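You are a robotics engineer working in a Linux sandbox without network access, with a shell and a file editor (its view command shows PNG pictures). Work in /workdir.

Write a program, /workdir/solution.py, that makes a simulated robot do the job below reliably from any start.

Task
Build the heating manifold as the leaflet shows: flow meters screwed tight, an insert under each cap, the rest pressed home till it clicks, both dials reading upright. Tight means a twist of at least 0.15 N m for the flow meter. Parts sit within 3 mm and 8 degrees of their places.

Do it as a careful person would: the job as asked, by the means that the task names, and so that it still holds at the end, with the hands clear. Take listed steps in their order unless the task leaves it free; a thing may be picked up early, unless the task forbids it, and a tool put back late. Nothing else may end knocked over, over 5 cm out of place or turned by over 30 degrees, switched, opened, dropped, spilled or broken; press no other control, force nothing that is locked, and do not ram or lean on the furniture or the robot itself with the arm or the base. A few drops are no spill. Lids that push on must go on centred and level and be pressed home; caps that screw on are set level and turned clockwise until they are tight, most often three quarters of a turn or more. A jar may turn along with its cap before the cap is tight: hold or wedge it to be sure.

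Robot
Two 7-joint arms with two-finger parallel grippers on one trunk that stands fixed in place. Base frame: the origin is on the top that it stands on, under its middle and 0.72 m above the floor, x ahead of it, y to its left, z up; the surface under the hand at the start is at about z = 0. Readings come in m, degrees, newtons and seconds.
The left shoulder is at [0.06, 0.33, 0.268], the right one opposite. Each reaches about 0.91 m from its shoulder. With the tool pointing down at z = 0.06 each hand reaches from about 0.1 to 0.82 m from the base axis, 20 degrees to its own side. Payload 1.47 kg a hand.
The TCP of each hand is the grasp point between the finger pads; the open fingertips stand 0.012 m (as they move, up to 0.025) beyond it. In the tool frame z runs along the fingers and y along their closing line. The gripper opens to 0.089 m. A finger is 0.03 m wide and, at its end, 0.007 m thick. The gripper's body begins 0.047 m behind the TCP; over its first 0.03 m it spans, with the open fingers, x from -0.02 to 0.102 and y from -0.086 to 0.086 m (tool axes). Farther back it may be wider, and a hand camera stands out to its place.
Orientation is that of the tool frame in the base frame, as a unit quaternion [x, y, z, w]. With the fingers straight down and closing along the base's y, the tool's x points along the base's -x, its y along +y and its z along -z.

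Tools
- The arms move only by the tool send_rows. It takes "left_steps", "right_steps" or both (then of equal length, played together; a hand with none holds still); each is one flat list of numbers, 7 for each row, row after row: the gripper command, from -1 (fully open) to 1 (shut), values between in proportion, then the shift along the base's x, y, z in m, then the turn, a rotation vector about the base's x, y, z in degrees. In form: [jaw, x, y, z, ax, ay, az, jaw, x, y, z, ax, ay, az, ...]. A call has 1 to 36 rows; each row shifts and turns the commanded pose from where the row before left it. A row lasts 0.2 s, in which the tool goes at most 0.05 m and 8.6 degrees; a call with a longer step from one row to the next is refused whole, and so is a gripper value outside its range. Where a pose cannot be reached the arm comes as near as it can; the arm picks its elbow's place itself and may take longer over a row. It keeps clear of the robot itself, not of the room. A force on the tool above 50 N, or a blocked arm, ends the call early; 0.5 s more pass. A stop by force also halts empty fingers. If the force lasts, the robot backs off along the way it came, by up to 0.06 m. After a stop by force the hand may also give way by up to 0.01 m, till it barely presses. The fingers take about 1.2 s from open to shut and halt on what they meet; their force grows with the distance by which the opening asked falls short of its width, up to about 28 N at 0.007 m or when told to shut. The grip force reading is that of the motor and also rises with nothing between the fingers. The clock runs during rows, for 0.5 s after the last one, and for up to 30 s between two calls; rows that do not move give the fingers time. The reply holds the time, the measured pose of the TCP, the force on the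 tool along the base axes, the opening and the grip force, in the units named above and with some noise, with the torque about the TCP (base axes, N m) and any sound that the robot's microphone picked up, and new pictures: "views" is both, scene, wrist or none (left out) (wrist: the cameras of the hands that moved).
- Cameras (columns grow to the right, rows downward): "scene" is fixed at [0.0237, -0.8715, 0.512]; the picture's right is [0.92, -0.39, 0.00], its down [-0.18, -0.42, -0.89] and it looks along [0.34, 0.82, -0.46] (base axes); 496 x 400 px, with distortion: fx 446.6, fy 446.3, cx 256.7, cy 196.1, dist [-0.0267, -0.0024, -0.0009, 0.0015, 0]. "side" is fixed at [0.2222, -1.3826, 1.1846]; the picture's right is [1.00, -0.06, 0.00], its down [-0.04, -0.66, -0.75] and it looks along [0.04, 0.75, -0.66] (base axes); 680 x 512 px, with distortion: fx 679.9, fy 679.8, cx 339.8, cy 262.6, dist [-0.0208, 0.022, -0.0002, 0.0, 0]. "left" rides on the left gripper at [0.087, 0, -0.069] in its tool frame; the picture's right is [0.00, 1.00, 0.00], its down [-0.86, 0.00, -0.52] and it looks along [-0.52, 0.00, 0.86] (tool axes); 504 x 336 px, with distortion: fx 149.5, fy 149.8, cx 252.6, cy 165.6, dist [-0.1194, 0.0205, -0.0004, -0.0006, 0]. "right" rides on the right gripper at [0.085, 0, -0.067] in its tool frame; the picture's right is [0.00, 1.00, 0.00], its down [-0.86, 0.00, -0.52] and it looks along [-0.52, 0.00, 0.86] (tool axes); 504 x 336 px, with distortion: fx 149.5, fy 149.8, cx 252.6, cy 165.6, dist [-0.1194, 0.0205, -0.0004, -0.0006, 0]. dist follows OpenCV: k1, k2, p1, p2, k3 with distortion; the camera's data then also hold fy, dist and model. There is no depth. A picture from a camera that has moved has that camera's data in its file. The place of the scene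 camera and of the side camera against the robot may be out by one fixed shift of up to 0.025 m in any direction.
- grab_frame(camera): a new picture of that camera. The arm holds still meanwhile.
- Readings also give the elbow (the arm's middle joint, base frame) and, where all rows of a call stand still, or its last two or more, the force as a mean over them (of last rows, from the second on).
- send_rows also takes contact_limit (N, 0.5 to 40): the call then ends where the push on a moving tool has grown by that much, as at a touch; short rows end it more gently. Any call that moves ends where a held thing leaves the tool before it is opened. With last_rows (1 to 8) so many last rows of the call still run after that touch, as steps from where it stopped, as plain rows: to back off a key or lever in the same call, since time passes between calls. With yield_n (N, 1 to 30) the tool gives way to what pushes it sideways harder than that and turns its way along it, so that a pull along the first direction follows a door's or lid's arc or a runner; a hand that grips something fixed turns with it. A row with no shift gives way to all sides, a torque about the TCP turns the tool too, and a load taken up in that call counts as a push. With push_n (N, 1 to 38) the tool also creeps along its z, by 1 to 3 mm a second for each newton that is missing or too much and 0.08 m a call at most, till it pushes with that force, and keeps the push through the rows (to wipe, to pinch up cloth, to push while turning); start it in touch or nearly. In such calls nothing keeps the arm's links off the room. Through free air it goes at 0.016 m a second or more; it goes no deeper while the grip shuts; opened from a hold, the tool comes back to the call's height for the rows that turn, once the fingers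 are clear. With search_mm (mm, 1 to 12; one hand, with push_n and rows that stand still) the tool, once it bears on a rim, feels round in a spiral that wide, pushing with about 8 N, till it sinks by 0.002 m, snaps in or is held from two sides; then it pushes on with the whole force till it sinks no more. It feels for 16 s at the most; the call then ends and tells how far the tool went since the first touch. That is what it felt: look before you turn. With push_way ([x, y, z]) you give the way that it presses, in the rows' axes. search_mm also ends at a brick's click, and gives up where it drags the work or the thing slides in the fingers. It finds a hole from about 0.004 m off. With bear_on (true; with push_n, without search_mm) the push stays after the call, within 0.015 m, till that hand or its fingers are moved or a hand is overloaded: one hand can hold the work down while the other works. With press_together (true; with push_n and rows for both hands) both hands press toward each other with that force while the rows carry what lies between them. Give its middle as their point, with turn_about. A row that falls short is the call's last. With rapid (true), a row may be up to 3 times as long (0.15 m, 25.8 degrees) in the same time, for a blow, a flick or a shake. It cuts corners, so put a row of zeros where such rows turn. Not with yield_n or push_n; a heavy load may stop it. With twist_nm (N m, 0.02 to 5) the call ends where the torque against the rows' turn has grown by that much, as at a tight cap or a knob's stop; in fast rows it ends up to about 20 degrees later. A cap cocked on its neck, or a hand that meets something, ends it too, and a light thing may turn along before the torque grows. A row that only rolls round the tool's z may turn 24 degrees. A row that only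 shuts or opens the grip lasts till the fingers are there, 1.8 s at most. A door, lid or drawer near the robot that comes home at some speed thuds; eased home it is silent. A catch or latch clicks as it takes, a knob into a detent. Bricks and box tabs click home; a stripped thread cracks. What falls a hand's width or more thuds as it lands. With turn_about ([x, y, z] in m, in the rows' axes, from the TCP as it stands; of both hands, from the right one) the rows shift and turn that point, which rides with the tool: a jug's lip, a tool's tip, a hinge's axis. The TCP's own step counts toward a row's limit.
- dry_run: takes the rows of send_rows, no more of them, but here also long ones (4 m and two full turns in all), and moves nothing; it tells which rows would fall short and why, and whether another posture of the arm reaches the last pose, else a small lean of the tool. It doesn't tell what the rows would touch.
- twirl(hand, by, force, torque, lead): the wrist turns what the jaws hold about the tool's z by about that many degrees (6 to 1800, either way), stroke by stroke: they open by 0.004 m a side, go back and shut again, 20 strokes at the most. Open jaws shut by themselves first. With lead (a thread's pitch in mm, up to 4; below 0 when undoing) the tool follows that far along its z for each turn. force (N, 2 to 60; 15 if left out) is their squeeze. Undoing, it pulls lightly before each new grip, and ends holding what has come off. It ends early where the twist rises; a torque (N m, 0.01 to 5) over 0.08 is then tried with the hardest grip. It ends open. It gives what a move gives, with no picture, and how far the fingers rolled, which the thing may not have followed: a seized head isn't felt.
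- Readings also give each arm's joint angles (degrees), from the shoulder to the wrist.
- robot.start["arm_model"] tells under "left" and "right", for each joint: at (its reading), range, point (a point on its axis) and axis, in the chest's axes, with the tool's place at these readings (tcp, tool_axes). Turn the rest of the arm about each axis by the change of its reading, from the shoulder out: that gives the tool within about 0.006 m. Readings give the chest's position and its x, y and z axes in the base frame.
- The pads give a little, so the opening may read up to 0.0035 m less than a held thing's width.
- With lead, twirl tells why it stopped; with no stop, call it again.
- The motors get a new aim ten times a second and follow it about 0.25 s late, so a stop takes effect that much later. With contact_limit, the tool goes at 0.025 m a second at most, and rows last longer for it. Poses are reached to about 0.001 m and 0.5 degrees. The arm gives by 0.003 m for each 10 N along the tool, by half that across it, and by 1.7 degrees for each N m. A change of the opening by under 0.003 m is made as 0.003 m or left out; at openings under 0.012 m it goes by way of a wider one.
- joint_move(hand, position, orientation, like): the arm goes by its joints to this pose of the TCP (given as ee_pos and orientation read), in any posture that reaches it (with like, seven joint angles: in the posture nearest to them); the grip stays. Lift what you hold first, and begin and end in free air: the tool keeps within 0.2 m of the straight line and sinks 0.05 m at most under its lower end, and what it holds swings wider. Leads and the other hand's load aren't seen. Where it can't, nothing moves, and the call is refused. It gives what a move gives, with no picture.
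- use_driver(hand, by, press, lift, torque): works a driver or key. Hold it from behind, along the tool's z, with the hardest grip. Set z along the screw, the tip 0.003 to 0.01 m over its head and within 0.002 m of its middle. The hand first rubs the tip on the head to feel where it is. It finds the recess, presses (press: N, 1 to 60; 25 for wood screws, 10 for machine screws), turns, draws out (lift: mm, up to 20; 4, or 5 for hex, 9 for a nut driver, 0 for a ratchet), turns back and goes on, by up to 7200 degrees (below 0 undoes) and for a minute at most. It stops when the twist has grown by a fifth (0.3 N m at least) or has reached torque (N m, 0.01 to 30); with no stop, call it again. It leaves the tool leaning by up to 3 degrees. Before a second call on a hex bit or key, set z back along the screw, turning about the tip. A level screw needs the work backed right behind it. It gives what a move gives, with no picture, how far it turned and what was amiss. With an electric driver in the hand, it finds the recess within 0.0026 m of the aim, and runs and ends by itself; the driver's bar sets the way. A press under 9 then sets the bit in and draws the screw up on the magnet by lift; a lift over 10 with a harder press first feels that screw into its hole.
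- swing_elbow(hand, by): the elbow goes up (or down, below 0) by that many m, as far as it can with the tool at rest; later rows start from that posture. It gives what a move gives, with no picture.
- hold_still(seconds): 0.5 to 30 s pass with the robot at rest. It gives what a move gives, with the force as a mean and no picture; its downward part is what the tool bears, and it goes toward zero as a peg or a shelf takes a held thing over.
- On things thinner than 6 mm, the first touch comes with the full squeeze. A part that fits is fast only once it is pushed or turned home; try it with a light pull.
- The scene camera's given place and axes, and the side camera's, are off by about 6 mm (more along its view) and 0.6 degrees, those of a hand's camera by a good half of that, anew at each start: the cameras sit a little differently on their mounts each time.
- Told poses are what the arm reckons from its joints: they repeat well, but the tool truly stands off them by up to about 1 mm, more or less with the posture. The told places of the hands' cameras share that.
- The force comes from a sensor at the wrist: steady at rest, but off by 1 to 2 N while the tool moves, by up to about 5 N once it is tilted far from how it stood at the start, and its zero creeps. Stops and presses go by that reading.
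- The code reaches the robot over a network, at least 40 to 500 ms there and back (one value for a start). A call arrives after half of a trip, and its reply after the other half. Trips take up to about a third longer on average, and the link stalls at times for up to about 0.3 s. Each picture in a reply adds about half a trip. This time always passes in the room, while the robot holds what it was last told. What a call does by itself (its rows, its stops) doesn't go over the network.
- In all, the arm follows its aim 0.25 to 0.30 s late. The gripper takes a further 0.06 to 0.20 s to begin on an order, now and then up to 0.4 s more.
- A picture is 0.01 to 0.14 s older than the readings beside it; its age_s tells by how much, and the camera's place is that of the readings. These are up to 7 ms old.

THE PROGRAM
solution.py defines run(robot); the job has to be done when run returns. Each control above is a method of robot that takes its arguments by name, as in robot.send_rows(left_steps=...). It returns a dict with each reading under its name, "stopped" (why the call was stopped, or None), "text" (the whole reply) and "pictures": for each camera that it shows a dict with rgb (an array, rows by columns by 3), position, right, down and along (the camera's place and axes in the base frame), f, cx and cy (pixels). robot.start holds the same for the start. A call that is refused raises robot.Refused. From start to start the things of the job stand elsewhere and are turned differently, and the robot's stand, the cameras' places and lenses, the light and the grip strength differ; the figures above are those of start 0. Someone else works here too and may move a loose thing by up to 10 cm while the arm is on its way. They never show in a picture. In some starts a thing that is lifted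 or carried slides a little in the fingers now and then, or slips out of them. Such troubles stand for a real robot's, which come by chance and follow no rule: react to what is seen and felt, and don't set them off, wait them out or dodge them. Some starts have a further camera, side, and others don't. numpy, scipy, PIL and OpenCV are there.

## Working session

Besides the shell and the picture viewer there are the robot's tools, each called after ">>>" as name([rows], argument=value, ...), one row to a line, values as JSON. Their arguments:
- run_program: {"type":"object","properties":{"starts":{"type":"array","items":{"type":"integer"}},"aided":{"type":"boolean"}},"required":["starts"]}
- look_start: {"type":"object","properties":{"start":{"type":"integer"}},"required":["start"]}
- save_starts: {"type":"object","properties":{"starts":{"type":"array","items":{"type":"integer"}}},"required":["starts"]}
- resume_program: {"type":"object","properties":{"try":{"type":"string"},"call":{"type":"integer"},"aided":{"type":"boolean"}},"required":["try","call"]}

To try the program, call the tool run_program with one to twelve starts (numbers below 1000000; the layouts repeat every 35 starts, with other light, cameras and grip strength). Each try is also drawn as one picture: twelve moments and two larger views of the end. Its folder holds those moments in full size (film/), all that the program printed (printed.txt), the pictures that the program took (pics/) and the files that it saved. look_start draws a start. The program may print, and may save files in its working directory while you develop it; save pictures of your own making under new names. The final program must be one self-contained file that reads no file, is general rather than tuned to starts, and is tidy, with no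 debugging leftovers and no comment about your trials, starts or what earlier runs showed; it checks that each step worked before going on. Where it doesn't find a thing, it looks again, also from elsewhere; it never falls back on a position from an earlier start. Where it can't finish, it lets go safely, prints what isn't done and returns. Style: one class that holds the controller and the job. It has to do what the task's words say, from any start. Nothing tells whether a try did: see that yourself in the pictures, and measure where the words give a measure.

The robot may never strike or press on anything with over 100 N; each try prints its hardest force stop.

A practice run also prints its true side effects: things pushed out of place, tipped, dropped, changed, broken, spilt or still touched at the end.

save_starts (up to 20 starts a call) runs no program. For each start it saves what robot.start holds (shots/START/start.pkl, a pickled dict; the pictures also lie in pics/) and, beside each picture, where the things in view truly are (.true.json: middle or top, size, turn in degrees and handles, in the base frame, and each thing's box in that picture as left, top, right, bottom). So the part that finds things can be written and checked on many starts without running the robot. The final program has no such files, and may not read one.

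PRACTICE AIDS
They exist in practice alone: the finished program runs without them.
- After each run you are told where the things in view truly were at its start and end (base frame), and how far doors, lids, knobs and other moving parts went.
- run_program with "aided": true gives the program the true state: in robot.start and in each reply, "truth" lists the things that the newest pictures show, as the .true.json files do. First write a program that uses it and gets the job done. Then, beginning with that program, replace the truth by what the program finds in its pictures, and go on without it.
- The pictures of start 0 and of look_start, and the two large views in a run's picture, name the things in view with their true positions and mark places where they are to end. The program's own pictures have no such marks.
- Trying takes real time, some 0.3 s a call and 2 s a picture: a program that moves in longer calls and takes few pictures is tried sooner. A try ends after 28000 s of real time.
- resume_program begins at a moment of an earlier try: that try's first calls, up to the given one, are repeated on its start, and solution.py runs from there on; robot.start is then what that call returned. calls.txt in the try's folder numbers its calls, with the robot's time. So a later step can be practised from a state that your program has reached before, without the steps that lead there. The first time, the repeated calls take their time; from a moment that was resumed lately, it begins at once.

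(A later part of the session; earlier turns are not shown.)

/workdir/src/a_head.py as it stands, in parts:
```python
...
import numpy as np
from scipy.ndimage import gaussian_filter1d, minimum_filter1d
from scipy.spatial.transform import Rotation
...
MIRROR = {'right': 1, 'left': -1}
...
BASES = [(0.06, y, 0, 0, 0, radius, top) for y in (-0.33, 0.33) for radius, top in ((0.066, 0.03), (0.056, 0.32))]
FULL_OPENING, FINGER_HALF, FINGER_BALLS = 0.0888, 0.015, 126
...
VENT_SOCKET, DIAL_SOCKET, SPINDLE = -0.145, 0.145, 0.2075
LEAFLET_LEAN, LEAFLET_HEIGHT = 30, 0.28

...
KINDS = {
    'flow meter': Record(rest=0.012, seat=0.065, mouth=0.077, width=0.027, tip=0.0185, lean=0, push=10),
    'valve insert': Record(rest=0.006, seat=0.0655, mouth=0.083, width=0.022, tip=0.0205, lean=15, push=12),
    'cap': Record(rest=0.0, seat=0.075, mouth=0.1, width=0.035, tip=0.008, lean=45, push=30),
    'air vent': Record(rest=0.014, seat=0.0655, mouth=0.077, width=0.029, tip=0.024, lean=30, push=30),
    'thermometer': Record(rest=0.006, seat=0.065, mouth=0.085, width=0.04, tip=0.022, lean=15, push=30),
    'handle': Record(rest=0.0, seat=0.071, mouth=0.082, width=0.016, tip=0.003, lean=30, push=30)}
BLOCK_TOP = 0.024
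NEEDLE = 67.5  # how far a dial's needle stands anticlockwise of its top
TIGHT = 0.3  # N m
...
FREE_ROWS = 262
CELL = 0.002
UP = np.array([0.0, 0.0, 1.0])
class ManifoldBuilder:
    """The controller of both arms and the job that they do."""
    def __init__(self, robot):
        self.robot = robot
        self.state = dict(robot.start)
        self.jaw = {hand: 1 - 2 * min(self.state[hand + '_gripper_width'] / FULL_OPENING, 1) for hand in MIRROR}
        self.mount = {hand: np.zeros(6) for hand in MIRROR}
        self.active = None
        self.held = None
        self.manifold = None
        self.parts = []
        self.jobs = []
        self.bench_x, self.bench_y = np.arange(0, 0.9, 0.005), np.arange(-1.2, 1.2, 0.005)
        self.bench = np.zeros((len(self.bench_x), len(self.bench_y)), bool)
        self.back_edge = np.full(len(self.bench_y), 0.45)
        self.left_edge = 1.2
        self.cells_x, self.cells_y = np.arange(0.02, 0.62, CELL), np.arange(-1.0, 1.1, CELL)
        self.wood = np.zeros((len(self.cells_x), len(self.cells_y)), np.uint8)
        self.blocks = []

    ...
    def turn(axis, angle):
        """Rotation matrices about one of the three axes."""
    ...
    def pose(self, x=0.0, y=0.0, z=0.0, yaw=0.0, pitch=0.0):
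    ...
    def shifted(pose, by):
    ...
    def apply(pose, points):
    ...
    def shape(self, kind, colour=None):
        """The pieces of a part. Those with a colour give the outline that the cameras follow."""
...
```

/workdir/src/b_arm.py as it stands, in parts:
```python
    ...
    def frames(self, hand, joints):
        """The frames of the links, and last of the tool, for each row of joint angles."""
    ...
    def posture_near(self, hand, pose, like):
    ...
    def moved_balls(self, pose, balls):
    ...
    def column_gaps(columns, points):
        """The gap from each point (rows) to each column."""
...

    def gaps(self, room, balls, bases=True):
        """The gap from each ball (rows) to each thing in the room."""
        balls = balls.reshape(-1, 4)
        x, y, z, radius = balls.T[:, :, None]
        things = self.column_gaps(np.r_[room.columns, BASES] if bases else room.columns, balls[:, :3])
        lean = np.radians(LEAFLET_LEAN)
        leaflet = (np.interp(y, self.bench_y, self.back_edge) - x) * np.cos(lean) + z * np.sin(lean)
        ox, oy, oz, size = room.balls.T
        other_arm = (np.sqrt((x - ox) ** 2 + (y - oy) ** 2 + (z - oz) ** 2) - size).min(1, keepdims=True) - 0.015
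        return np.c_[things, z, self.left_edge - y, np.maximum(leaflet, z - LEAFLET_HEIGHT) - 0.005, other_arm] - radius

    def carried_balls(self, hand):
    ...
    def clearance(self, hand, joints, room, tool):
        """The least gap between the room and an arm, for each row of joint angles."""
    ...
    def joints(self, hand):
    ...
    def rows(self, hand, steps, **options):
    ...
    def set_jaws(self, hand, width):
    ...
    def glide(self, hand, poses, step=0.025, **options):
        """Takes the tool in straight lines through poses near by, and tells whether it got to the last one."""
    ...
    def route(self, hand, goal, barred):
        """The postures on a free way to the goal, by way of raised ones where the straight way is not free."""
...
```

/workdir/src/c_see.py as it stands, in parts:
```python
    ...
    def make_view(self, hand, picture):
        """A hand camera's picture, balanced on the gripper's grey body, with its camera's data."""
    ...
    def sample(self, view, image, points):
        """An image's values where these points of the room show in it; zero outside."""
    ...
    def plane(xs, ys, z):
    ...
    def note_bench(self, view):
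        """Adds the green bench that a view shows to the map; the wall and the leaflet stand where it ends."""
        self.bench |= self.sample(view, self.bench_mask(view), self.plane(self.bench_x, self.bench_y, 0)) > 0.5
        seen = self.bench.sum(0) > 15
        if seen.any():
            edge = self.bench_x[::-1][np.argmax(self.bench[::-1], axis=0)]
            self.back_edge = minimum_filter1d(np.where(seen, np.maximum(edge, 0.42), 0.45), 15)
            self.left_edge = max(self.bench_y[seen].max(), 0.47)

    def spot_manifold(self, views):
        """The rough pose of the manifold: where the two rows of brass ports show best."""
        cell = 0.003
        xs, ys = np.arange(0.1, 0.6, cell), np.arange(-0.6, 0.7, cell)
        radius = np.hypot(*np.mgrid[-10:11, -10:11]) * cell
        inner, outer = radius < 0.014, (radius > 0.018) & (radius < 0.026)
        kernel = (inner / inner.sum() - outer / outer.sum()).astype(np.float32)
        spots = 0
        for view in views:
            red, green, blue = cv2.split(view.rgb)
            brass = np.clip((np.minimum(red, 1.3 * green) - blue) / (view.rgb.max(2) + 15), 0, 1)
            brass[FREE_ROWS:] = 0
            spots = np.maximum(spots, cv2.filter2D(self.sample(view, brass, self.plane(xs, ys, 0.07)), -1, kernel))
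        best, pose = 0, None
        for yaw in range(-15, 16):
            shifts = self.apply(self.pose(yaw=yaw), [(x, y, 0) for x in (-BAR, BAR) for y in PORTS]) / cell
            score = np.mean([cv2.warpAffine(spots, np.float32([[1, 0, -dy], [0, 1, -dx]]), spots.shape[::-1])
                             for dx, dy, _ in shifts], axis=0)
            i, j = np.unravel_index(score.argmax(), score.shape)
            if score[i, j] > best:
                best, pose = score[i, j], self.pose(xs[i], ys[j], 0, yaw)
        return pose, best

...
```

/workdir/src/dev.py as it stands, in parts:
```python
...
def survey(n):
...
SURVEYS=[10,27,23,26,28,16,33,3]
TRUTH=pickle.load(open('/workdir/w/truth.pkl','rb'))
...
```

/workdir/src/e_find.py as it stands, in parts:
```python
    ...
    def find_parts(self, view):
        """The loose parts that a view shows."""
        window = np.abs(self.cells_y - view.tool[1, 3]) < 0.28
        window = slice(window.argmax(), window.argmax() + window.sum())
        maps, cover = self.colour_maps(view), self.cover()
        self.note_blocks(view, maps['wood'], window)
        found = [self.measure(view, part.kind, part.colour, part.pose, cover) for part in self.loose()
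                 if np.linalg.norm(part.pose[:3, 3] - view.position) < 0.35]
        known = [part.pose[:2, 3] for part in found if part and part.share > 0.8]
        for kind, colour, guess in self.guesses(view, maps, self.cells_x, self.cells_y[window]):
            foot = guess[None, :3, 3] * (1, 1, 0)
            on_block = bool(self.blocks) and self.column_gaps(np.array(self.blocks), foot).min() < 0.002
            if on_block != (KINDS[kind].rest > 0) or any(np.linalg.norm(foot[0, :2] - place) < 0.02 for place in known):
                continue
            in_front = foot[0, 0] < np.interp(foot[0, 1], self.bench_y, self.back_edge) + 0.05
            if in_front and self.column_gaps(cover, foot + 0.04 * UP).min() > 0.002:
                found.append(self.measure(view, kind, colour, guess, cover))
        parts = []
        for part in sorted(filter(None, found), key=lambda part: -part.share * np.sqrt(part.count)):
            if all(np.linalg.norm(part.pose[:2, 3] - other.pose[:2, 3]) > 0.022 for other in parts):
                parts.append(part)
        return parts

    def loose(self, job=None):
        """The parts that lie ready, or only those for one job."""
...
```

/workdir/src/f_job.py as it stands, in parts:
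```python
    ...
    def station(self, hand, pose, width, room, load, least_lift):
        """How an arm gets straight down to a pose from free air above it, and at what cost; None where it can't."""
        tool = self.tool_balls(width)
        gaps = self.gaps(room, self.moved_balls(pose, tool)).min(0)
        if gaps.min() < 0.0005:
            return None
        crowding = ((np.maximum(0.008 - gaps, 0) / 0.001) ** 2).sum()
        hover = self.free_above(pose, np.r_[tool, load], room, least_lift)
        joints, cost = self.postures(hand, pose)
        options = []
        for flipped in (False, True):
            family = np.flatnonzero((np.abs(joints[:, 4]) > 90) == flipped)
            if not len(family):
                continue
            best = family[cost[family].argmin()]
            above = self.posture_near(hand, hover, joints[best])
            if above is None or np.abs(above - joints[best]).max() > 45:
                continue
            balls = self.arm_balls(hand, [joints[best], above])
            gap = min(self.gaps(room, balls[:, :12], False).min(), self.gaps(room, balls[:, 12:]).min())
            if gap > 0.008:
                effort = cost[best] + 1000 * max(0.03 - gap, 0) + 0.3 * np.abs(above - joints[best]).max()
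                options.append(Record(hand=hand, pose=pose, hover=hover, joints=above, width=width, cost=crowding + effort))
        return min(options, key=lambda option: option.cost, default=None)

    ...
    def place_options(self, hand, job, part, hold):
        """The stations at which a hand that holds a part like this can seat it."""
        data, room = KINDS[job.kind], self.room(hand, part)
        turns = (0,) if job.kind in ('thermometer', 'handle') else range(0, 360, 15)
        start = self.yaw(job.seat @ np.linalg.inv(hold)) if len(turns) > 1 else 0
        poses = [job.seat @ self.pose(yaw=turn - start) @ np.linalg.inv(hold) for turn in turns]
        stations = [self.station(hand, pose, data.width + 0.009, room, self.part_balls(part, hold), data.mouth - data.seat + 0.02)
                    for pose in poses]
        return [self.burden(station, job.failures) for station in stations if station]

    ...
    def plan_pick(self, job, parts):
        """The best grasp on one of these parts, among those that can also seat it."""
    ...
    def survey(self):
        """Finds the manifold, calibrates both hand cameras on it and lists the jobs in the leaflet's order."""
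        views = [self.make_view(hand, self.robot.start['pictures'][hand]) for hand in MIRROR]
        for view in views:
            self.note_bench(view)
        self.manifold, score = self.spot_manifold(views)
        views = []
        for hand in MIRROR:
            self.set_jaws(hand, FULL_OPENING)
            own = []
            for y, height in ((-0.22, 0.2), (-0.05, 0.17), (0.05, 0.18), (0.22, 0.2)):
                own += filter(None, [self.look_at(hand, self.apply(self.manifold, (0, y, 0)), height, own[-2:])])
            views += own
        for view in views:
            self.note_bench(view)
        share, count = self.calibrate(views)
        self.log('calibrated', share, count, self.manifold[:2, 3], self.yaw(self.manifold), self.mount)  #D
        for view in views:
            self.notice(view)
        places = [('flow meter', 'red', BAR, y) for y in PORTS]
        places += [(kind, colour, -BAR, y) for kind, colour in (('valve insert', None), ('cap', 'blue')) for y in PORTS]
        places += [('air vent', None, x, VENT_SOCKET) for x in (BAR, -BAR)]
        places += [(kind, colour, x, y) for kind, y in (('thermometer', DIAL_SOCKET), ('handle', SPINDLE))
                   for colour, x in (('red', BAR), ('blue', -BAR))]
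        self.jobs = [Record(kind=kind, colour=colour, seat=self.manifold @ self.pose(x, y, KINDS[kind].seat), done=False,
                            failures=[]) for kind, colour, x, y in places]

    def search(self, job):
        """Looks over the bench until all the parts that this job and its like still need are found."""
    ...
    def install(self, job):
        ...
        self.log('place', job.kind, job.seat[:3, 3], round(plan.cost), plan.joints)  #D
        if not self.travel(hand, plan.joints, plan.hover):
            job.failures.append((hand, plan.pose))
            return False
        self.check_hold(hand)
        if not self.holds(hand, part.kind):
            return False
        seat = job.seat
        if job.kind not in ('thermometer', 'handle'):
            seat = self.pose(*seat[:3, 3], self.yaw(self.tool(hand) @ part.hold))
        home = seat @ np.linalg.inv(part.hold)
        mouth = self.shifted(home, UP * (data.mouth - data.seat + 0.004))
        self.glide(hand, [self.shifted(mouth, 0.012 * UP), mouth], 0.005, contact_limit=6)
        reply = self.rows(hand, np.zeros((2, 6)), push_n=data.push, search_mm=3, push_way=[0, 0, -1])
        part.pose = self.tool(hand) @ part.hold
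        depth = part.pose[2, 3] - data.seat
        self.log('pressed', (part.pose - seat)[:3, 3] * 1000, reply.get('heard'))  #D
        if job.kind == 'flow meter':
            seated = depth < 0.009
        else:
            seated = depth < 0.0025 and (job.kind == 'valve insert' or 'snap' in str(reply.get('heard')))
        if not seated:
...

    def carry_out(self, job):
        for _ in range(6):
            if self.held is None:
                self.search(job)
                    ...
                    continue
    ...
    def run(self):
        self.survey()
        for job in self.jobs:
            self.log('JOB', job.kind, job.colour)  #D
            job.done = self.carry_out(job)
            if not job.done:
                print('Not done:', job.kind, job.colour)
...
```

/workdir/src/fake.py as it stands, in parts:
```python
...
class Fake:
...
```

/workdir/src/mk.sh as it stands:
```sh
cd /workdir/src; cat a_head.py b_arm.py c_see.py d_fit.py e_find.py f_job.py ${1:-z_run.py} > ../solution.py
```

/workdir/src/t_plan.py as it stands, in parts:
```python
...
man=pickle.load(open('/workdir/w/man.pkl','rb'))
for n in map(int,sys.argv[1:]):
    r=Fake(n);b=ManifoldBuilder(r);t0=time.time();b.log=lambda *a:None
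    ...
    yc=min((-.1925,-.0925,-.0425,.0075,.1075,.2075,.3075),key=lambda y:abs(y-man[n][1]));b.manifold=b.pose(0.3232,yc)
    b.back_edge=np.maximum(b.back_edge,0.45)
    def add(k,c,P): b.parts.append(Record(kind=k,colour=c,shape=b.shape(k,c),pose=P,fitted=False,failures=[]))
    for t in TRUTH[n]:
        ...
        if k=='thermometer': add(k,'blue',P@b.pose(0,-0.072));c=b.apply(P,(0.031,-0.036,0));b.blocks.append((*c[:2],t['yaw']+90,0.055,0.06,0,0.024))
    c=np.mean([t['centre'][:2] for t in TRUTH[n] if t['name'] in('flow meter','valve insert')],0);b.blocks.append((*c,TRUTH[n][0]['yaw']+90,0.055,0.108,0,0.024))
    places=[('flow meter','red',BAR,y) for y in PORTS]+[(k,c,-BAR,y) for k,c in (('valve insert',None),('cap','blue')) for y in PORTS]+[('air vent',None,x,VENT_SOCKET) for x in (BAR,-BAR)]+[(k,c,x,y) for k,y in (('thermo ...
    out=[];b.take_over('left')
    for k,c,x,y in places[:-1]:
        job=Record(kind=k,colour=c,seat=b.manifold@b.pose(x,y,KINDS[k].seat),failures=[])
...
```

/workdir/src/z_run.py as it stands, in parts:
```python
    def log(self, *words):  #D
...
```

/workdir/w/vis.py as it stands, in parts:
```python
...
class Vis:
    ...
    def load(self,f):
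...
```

```bash
cd /workdir/src; python3 - <<'E'
s=open('c_see.py').read()
old=s[s.index("        seen = self.bench.sum(0) > 15"):s.index("    def spot_manifold")]
new='''        self.left_edge = self.bench_y[self.bench.sum(0) > 15].max(initial=0.47)
        around = self.plane(np.arange(-18, 19) * BENCH_CELL, np.arange(-46, 47) * BENCH_CELL, 0)
        within = (self.bench_x > 0.4) & (self.bench_x < 0.65)
        best = 0.3
        for yaw in range(-16, 17, 2):
            x, y, _ = np.moveaxis(around @ self.turn(2, yaw), -1, 0)
            front, behind = ((np.abs(y) < LEAFLET_HALF) & (np.abs(x - middle) < 0.015) for middle in (-0.015, 0.015))
            score = cv2.filter2D(self.bench.astype(np.float32), -1, front / front.sum() - 2 * behind / behind.sum())[within]
            i, j = np.unravel_index(score.argmax(), score.shape)
            if score[i, j] > best:
                best, self.leaflet = score[i, j], self.pose(self.bench_x[within][i], self.bench_y[j], 0, yaw)

'''
s=s.replace(old,new);open('c_see.py','w').write(s)
s=open('a_head.py').read()
s=s.replace("LEAFLET_LEAN, LEAFLET_HEIGHT = 30, 0.28","LEAFLET_LEAN, LEAFLET_HALF, LEAFLET_HEIGHT = 30, 0.21, 0.27")
s=s.replace("np.arange(0, 0.9, 0.005), np.arange(-1.2, 1.2, 0.005)","np.arange(0, 0.8, BENCH_CELL), np.arange(-1.0, 1.2, BENCH_CELL)").replace("CELL = 0.002","CELL, BENCH_CELL = 0.002, 0.005")
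s=s.replace("        self.back_edge = np.full(len(self.bench_y), 0.45)\n","        self.leaflet = None\n").replace("import gaussian_filter1d, minimum_filter1d","import gaussian_filter1d")
open('a_head.py','w').write(s)
s=open('b_arm.py').read()
old=s[s.index("        lean = np.radians(LEAFLET_LEAN)"):s.index("        ox, oy, oz")]
s=s.replace(old,"")
s=s.replace("np.maximum(leaflet, z - LEAFLET_HEIGHT) - 0.005, other_arm","self.leaflet_gaps(balls[:, :3]), other_arm")
s=s.replace('''    def gaps(self, room''','''    def leaflet_gaps(self, points):
        """The gap from each point to the leaflet, which leans back from its lower edge."""
        if self.leaflet is None:
            return np.ones(len(points))
        x, y, z = self.apply(np.linalg.inv(self.leaflet), points).T
        lean = np.radians(LEAFLET_LEAN)
        sides = np.array([z * np.sin(lean) - x * np.cos(lean), np.abs(y) - LEAFLET_HALF, z - LEAFLET_HEIGHT])
        return np.linalg.norm(np.maximum(sides, 0), axis=0) + np.minimum(sides.max(0), 0) - 0.004 - 0.03 * z

    def gaps(self, room''')
open('b_arm.py','w').write(s)
s=open('e_find.py').read()
s=s.replace("""            in_front = foot[0, 0] < np.interp(foot[0, 1], self.bench_y, self.back_edge) + 0.05
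            if in_front and self""","""            if self.leaflet_gaps(foot)[0] > -0.015 and self""")
open('e_find.py','w').write(s)
s=open('t_plan.py').read()
s=s.replace("    b.back_edge=np.maximum(b.back_edge,0.45)\n","")
s=s.replace("    c=np.mean([t['centre']","    add('handle','blue',b.pose(*BLUE[n][:2],0,BLUE[n][2]))\n    c=np.mean([t['centre']").replace("places[:-1]","places").replace("for n in map","BLUE=pickle.load(open('/workdir/src/blue.pkl','rb'))\nfor n in map")
open('t_plan.py','w').write(s)
E
sh mk.sh; cat > t_blue.py <<'E'
from dev import *
man=pickle.load(open('/workdir/w/man.pkl','rb'));out={};ims=[]
for n in range(35):
    r=Fake(n);b=ManifoldBuilder(r);views=[b.make_view(h,r.start['pictures'][h]) for h in MIRROR]
    for v in views:b.note_bench(v)
    red=[t for t in TRUTH[n] if t['name']=='red handle'][0];yc=man[n][1]
    xs,ys=np.arange(0.3,0.56,0.002),np.arange(yc-0.36,yc-0.1,0.002);G=b.plane(xs,ys,0.012);res=[]
    for v in views:
        r_,g,bl=cv2.split(v.rgb);L=v.rgb.max(2)+5
        B=b.sample(v,np.clip(((bl-.8*r_-.2*g)/L-.08)/.2,0,1).astype(np.float32)*v.free,G);R=b.sample(v,np.clip((r_-g)/L/.3-.2,0,1).astype(np.float32)*v.free,G)
        R*=np.linalg.norm(G[...,:2]-red['centre'][:2],axis=2)<0.035
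        if R.sum()<20: continue
        off=(G[...,:2]*R[...,None]).sum((0,1))/R.sum()-red['centre'][:2]
        for t in TRUTH[n]:
            if 'cap' in t['name']: B*=np.linalg.norm(G[...,:2]-off-t['centre'][:2],axis=2)>0.03
        B*=b.leaflet_gaps(G.reshape(-1,3)*(1,1,0)).reshape(B.shape)>-0.005
        S=cv2.GaussianBlur(B,(0,0),5);i,j=np.unravel_index(S.argmax(),S.shape);B*=np.linalg.norm(G[...,:2]-G[i,j,:2],axis=2)<0.035
        if B.sum()<20: continue
        m=cv2.moments(B);res.append((B.sum()*(1-abs(v.position[1]-G[i,j,1])),*((G[...,:2]*B[...,None]).sum((0,1))/B.sum()-off),-np.degrees(np.arctan2(2*m['mu11'],m['mu20']-m['mu02']))/2))
    out[n]=max(res)[1:] if res else (0.5,yc-0.35,0)
    print(n,'leaflet',b.leaflet[:2,3]-(0,yc),round(b.yaw(b.leaflet)),'blue',(np.array(out[n])-(0.323,yc,0)).round(3),'red',(np.array([*red['centre'][:2],red['yaw']+90])-(0.323,yc,0)).round(3),len(res))
pickle.dump(out,open('blue.pkl','wb'))
E
python3 t_blue.py | tr -s ' '
```

```text
0 leaflet [0.49 0.104] 8 blue [ 0.076 -0.215 9.518] red [ 0.123 -0.221 8. ] 2
1 leaflet [ 0.49 -0.042] 8 blue [ 0.097 -0.283 25.395] red [ 0.037 -0.248 8. ] 2
2 leaflet [0.5 0.113] -4 blue [ 0.169 -0.247 36.23 ] red [ 0.033 -0.208 6. ] 2
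3 leaflet [ 0.48 -0.003] -14 blue [ 0.083 -0.257 6.79 ] red [ 0.035 -0.244 12. ] 2
4 leaflet [ 0.51 -0.002] 6 blue [ 0.071 -0.293 24.114] red [ 0.02 -0.19 -10. ] 2
5 leaflet [0.49 0.128] -4 blue [ 0.153 -0.213 -27.937] red [ 0.034 -0.198 -18. ] 2
6 leaflet [0.51 0.007] -4 blue [ 0.08 -0.215 -14.461] red [ 0.136 -0.19 15. ] 2
7 leaflet [0.485 0.027] 4 blue [ 0.078 -0.272 -9.984] red [ 0.048 -0.195 7. ] 2
8 leaflet [0.53 0.01] 0 blue [ 0.132 -0.275 -12.823] red [ 0.052 -0.215 0. ] 2
9 leaflet [0.52 0.052] 4 blue [ 0.182 -0.24 -9.855] red [ 0.041 -0.291 -16. ] 2
10 leaflet [0.455 0.131] 8 blue [ 0.039 -0.25 26.099] red [ 0.159 -0.24 -15. ] 2
11 leaflet [0.485 0.121] -10 blue [ 0.202 -0.207 -15.895] red [ 0.022 -0.297 7. ] 2
12 leaflet [0.47 0.06] -2 blue [ 0.099 -0.208 -11.12 ] red [ 0.043 -0.286 -9. ] 2
13 leaflet [0.47 0.036] 0 blue [ 0.189 -0.24 5.093] red [ 0.043 -0.211 -15. ] 2
14 leaflet [0.475 0.139] -6 blue [ 0.183 -0.241 32.733] red [ 0.171 -0.142 -22. ] 2
15 leaflet [0.49 0.123] -8 blue [ 0.197 -0.178 -22.531] red [ 0.032 -0.196 20. ] 2
16 leaflet [0.46 0.084] 0 blue [ 0.086 -0.215 14.269] red [ 0.035 -0.283 -23. ] 2
17 leaflet [ 0.52 -0.096] -2 blue [ 0.022 -0.199 1.42 ] red [ 0.131 -0.249 -26. ] 2
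18 leaflet [ 0.475 -0.036] 4 blue [ 0.104 -0.243 26.542] red [ 0.038 -0.231 -24. ] 2
19 leaflet [ 0.455 -0.04 ] -4 blue [ 0.077 -0.214 -15.164] red [ 0.018 -0.24 4. ] 2
20 leaflet [ 0.47 -0.011] 6 blue [ 0.056 -0.248 -27.813] red [ 0.132 -0.271 -9. ] 2
21 leaflet [0.44 0.087] 16 blue [ 0.078 -0.249 -5.067] red [ 0.035 -0.253 -12. ] 1
22 leaflet [ 0.515 -0.043] -4 blue [ 0.097 -0.294 -28.259] red [ 0.113 -0.172 -19. ] 2
23 leaflet [ 0.52 -0.038] 0 blue [ 0.15 -0.162 -4.151] red [ 0.036 -0.253 1. ] 2
24 leaflet [ 0.51 -0.106] 6 blue [ 0.115 -0.193 23.627] red [ 0.021 -0.283 5. ] 2
25 leaflet [0.5 0.023] -4 blue [ 0.033 -0.301 -7.788] red [ 0.138 -0.117 -6. ] 1
26 leaflet [ 0.505 -0.024] -6 blue [ 0.099 -0.228 23.301] red [ 0.041 -0.297 3. ] 1
27 leaflet [ 0.41 -0.105] 16 blue [ 0.09 -0.216 -4.581] red [ 0.021 -0.248 -9. ] 2
28 leaflet [0.53 0.011] 2 blue [ 0.168 -0.163 -14.271] red [ 0.118 -0.176 -19. ] 1
29 leaflet [0.45 0.042] 6 blue [ 0.216 -0.24 30.989] red [ 0.038 -0.2 -5. ] 2
30 leaflet [0.475 0.035] 16 blue [ 0.158 -0.223 9.562] red [ 0.037 -0.199 9. ] 2
31 leaflet [0.495 0.018] 4 blue [ 0.029 -0.299 -11.048] red [ 0.035 -0.195 -11. ] 2
32 leaflet [ 0.5 -0.048] -8 blue [ 0.09 -0.232 37.818] red [ 0.026 -0.186 17. ] 1
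33 leaflet [ 0.485 -0.018] 4 blue [ 0.093 -0.276 -10.851] red [ 0.138 -0.266 -6. ] 2
34 leaflet [0.495 0.025] 8 blue [ 0.096 -0.267 -15.407] red [ 0.021 -0.276 -8. ] 2
```

```bash
cd /workdir/src; cat > t_way.py <<'E'
import sys
src=open('t_plan.py').read()
src=src.replace("    out=[];b.take_over","""    route=b.route
    def dbg(hand,goal,barred):
        w=route(hand,goal,barred)
        if w is None:
            room,tool=b.room(hand),b.carried_balls(hand);s=b.joints(hand)
            print('noway',hand,s.round(),goal.round(),b.clearance(hand,[s,goal],room,tool),b.frames(hand,[s,goal])[-1][:,:3,3].ravel())
            for q in (s,goal):
                P=b.frames(hand,q)[-1][0];g=b.gaps(room,b.moved_balls(P,tool)).min(0);print('  nearest',g.argmin()-len(g),[b.clearance(hand,b.posture_near(hand,b.shifted(P,l*UP),q),room,tool).round(3) for l in (0.03,0.06,0.13) if b.posture_near(hand,b.shifted(P,l*UP),q) is not None])
        return w
    b.route=dbg
    out=[];b.take_over""")
exec(src)
E
(python3 t_way.py 1 14 > /tmp/p1.txt 2>&1 &  python3 t_way.py 15 10 > /tmp/p2.txt 2>&1; wait); cat /tmp/p1.txt /tmp/p2.txt
python3 - <<'E'
from dev import *
cal=pickle.load(open('cal.pkl','rb'))
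for n in SURVEYS:
    b,d=survey(n);b.manifold,b.mount=cal[n]
    for h in MIRROR: b.note_bench(b.make_view(h,b.robot.start['pictures'][h]))
    for k,v in d['views']: b.note_bench(v)
    print(n,b.leaflet[:2,3]-b.manifold[:2,3],round(b.yaw(b.leaflet)),b.left_edge-b.manifold[1,3])
E
```

```text
noway left [ 69.  17.  -0. 106.  -1.  57. -96.] [ 78.  26.  -0. 107.  -1.  47. -87.] [0.0351 0.0104] [ 0.2584 -0.1749  0.1627  0.1794 -0.2109  0.0877]
  nearest -27 [array([0.036]), array([0.04]), array([0.062])]
  nearest -7 [array([-0.008]), array([-0.032]), array([-0.042])]
noway left [ 78.  27.  -0. 108.  -1.  45. -87.] [ 66.   9.  -0. 119.   0.  52. -54.] [0.0104 0.0246] [ 0.1794 -0.2109  0.0727  0.2579 -0.1201  0.1527]
  nearest -7 [array([0.006]), array([-0.02]), array([-0.049])]
  nearest -43 [array([0.051]), array([0.072]), array([0.096])]
1 -0.0925 35 96 l l l l l l l l l lWAY! l+15 l+15 r r r r r r
noway right [74. 54.  0. 48. -0. 79. 14.] [ 80.  15.   0. 121.   1.  59.   4.] [0.0351 0.0327] [0.2572 0.3353 0.1627 0.13   0.0955 0.0907]
  nearest -31 [array([0.065])]
  nearest -39 [array([0.035]), array([0.036]), array([0.018])]
14 0.3075 36 100 l l l l l l-15 l-15 l-15 l r r r-15WAY! r r l l lo-9 l
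noway right [74. 54.  0. 48. -0. 79. -2.] [ 80.  18.   0. 120.  24.  39. -88.] [ 0.0351 -0.0065] [0.2572 0.3353 0.1627 0.116  0.1899 0.0912]
  nearest -27 [array([0.065])]
  nearest -1 [array([-0.033]), array([-0.052]), array([-0.03])]
noway right [ 80.  20.   0. 120.  23.  37. -88.] [ 73.  50.   0.  59.   6.  56. -20.] [0.0091 0.0234] [0.1179 0.1894 0.0755 0.2628 0.384  0.1562]
  nearest -1 [array([-0.019]), array([-0.043]), array([-0.038])]
  nearest -52 [array([0.051]), array([0.073])]
15 0.3075 40 97 l l l l l l-15 l-15 l-15 l l-15 r r+15WAY! r r-15 l l l-15o-5 l
noway left [ 56. -17.  -0. 146.   1.  51. -50.] [ 83.  16.  -0. 121.   1.  42. -52.] [0.0348 0.0059] [ 0.2569  0.0341  0.1627  0.1178 -0.1631  0.0877]
  nearest -31 [array([0.065]), array([0.095]), array([0.152])]
  nearest -1 [array([-0.012]), array([-0.038]), array([-0.046])]
10 0.0075 35 99 l l l lo9 l-15 l-15 l-15 l-15o-5 l l l lWAY! l+15 r l+15 r-15 r r
10 [0.1265 0.1526] 8 0.667622213385896
27 [ 0.1217 -0.0723] 0 0.6726835403571326
23 [ 0.2016 -0.0318] 0 0.668163540915822
26 [ 0.1868 -0.028 ] -6 0.6669525366024016
28 [ 0.2068 -0.0019] 0 0.6731290233067252
16 [0.1367 0.0823] -4 0.6722913487653726
33 [ 0.1711 -0.0124] 4 0.6675504246545038
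3 [ 0.1576 -0.0226] -12 0.6673676370253946
```

```bash
cd /workdir/src; python3 - <<'E'
s=open('f_job.py').read()
old=s[s.index("        gaps = self.gaps(room, self.moved_balls(pose, tool)).min(0)"):s.index("        if gaps.min() < 0.0005")]
new='''        placed = self.moved_balls(pose, tool)
        shaft = [placed[FINGER_BALLS:] + (0, 0, lift, 0.008) for lift in np.arange(0.04, 0.21 - pose[2, 3], 0.04)]
        gaps = self.gaps(room, np.concatenate([placed] + shaft)).min(0)
'''
s=s.replace(old,new)
s=s.replace("""        turns = (0,) if job.kind in ('thermometer', 'handle') else range(0, 360, 15)""","""        turns = (0,) if job.kind in KEYED else range(0, 360, 15)""").replace("job.kind in ('thermometer', 'handle')","job.kind in KEYED").replace("job.kind not in ('thermometer', 'handle')","job.kind not in KEYED")
s=s.replace("data.mouth - data.seat + 0.02)","job.travel + 0.02)")
s=s.replace("done=False,\n                            failures=[])","done=False,\n                            travel=KINDS[kind].mouth - KINDS[kind].seat, failures=[], fitting=True)")
s=s.replace("UP * (data.mouth - data.seat + 0.004)","UP * (job.travel + 0.004)")
s=s.replace("""        reply = self.rows(hand, np.zeros((2, 6)), push_n""","""        if not job.fitting:
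            self.glide(hand, [self.shifted(home, -0.002 * UP)], 0.002, contact_limit=4)
            self.set_jaws(hand, plan.width)
            self.held, part.pose = None, seat
            self.glide(hand, [plan.hover, self.shifted(plan.hover, 0.03 * UP)])
            return True
        reply = self.rows(hand, np.zeros((2, 6)), push_n""")
s=s.replace('''    def carry_out(self, job):''','''    def room_when_fitted(self, job):
        """The parts as they will stand when a job's turn has come."""
        earlier = self.jobs[:next(i for i, other in enumerate(self.jobs) if other is job)]
        return [part for part in self.loose() if part.kind == job.kind] + [
            Record(kind=other.kind, colour=other.colour, shape=self.shape(other.kind, other.colour), pose=other.seat, fitted=True)
            for other in earlier]

    def free_spot(self, part):
        """A job that lays a part down on a free piece of the bench, near where it is."""
        room = self.room(self.active, part)
        spots = self.apply(self.manifold, self.plane(np.arange(-0.08, 0.09, 0.02), np.arange(-0.5, -0.26, 0.02), 0).reshape(-1, 3))
        gaps = np.minimum(self.column_gaps(np.r_[room.columns, BASES], spots).min(1), self.leaflet_gaps(spots))
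        x, y, _ = spots[np.argmax(np.minimum(gaps, 0.07) - 0.1 * np.linalg.norm(spots - part.pose[:3, 3], axis=1))]
        return Record(kind=part.kind, colour=part.colour, seat=self.pose(x, y), travel=0.002, failures=[], fitting=False)

    def make_room(self):
        """Lays aside each handle that the parts fitted before it would hem in."""
        for job in self.jobs[-2:]:
            self.search(job)
            present, self.parts = self.parts, self.room_when_fitted(job)
            plan = self.plan_pick(job, self.loose(job))
            self.parts = present
            if self.loose(job) and (plan is None or plan.cost > 220):
                self.log('ASIDE', job.colour, plan and plan.cost)  #D
                aside = self.free_spot(self.loose(job)[0])
                if self.plan_pick(aside, self.loose(job)):
                    self.carry_out(aside)

    def carry_out(self, job):''')
s=s.replace("""        for job in self.jobs:
            self.log('JOB'""","""        for job in self.jobs:
            if job is self.jobs[0] or job is self.jobs[12]:
                self.make_room()
            self.log('JOB'""")
open('f_job.py','w').write(s)
s=open('a_head.py').read()
s=s.replace("BLOCK_TOP = 0.024\n","KEYED = ('thermometer', 'handle')  # these have to point the right way\nBLOCK_TOP = 0.024\n")
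open('a_head.py','w').write(s)
s=open('t_plan.py').read()
s=s.replace("""    for k,c,x,y in places:
        job=Record(kind=k,colour=c,seat=b.manifold@b.pose(x,y,KINDS[k].seat),failures=[])
""","""    b.jobs=[Record(kind=k,colour=c,seat=b.manifold@b.pose(x,y,KINDS[k].seat),failures=[],travel=KINDS[k].mouth-KINDS[k].seat) for k,c,x,y in places]
    b.search=lambda j:None
    def co(j):
        p=b.plan_pick(j,b.loose(j));out.append(f'[{j.colour} aside {p.style} {p.cost:.0f}]');p.part.pose=j.seat
    b.carry_out=co
    for i,job in enumerate(b.jobs):
        k=job.kind
        if i in (0,12): b.make_room()
""")
open('t_plan.py','w').write(s)
E
sh mk.sh; (python3 t_way.py $(seq 0 17) > /tmp/p1.txt 2>&1 &  python3 t_way.py $(seq 18 34) > /tmp/p2.txt 2>&1; wait); cat /tmp/p1.txt /tmp/p2.txt | sed 's/l-15/L/g; s/r-15/R/g' | cut -c1-200
```

```text
Still running in the background as job /tmp/bash_jobs.1000/b45fb2c410bb (pid 3342).
```

```bash
cat /tmp/bash_jobs.1000/b45fb2c410bb/stdout
```

```text
0 -0.0425 44 101 l l r lo-9 L L L L l l+15 l-30 r-30 r r r r r R
1 -0.0925 41 100 l l l l l l l l l l+15 l+15 r-30 r r r r r r
2 -0.0925 37 99 l l l l l l l l l lo-5 L r-30 r R R R R r
3 0.2075 32 103 l l l l l l L L l l l r r r l L l r+15
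4 0.3075 31 100 l l l l l L L L l L L L l l l l L l
5 0.0075 37 100 l l l l l l L L l l l l-30 l+15 r R R R r
6 -0.0925 36 97 l l l l l l l l l l L r-30 r r r r r R
7 -0.0425 37 96 l l l lo-9 l L L L l l L L r r r r Ro-5 r
8 0.2075 31 102 l l l lF l l L L l l l r r r l L L l+15
9 0.3075 37 104 l l l l l L L L l L r R r r l l l l
10 0.0075 36 101 l l l lo9 L L L Lo-5 l l l L l+15 r l+15 R r r
11 0.2075 32 103 l l l l l l L L l l l r r r l L l l
12 0.0075 38 99 l l l l l L L L l l l l-30 r r r r r R
13 0.3075 39 106 l l l lF l L L L l r r r+15 r r l l L L
noway right [74. 54.  0. 48. -0. 79. 14.] [ 80.  15.   0. 121.   1.  59.   4.] [0.0351 0.0327] [0.2572 0.3353 0.1627 0.13   0.0955 0.0907]
  nearest -31 [array([0.065])]
  nearest -39 [array([0.035]), array([0.036]), array([0.018])]
14 0.3075 41 100 l l l l l L L L l r r RWAY! r r l l lo-9 l
noway right [74. 54.  0. 48. -0. 79. -2.] [ 78.  15.   0. 128.  55.  33.  76.] [0.0351 0.0359] [0.2572 0.3353 0.1627 0.1171 0.1861 0.0932]
  nearest -27 [array([0.065])]
  nearest -35 [array([0.031]), array([0.024]), array([0.024])]
noway right [ 78.  17.   0. 128.  56.  30.  75.] [ 73.  39.   0.  84.  20.  29. 148.] [0.0307 0.0241] [0.1202 0.1852 0.0766 0.2617 0.3797 0.1574]
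  nearest -77 [array([0.038]), array([0.027]), array([0.03])]
  nearest -52 [array([0.051]), array([0.079]), array([0.058])]
15 0.3075 48 97 l l l l l L L L l L r r-30WAY! r R l l Lo-5 l
16 0.3075 40 106 l l l l l L L Lo-5 l r r R r r l l l lo-5
17 0.1075 32 99 l l l l l l l l l l l L l l+15 l r l Lo-9
18 -0.1925 50 99 l l l r R r r r R r R l+15 r R r r r r
19 0.2075 31 101 l l l l l L L L l l l L l l l L l Lf
20 -0.0925 39 104 l l l l l l l l l l+15 r l r r R R r r
21 0.1075 28 104 l l l l l L L L l l l l l r r r l r
22 -0.0425 39 94 [red aside (90, -30, -0.009) 338] l l lo-5 lo-9 L L L L l l l l-30 l+15 r l+15 R r r
23 -0.0925 38 99 l l l l l l l L l r r-30 r-30 r r R r r Ro-5
24 -0.0925 35 98 l l l l l l l l l l l lo5 r r r r r R
25 0.2075 30 100 [red aside (-90, 0, -0.005) 276] l l l lF l l L L l l l L l l l L l l+15
26 -0.1925 46 104 l r r r R r r r R r l l+30 r R r r r r
27 0.0075 33 109 l l l lo-9 l l l l l l l L l+15 r Ro-9F r r R
28 0.1075 27 97 l l lF lF l l L l+15F l l l L l l+15 l r HAN!! r
29 0.2075 31 98 l l l l l L L L l l l L l l l l+15 L R
30 0.2075 33 100 l l l l l l L L l l l l+15 l l l r L l+15
31 0.3075 41 103 l l l l l L L L l L L L l l l l L l
32 0.2075 36 103 [red aside (-90, 30, 0.005) 274] l l l l l l L L l l l r r r l L l l
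33 -0.0925 48 100 l l l l l L L L l L r r-30 r R RF R r r
34 0.2075 39 103 l l l l l l L L l l l r r r l L l l+15
```

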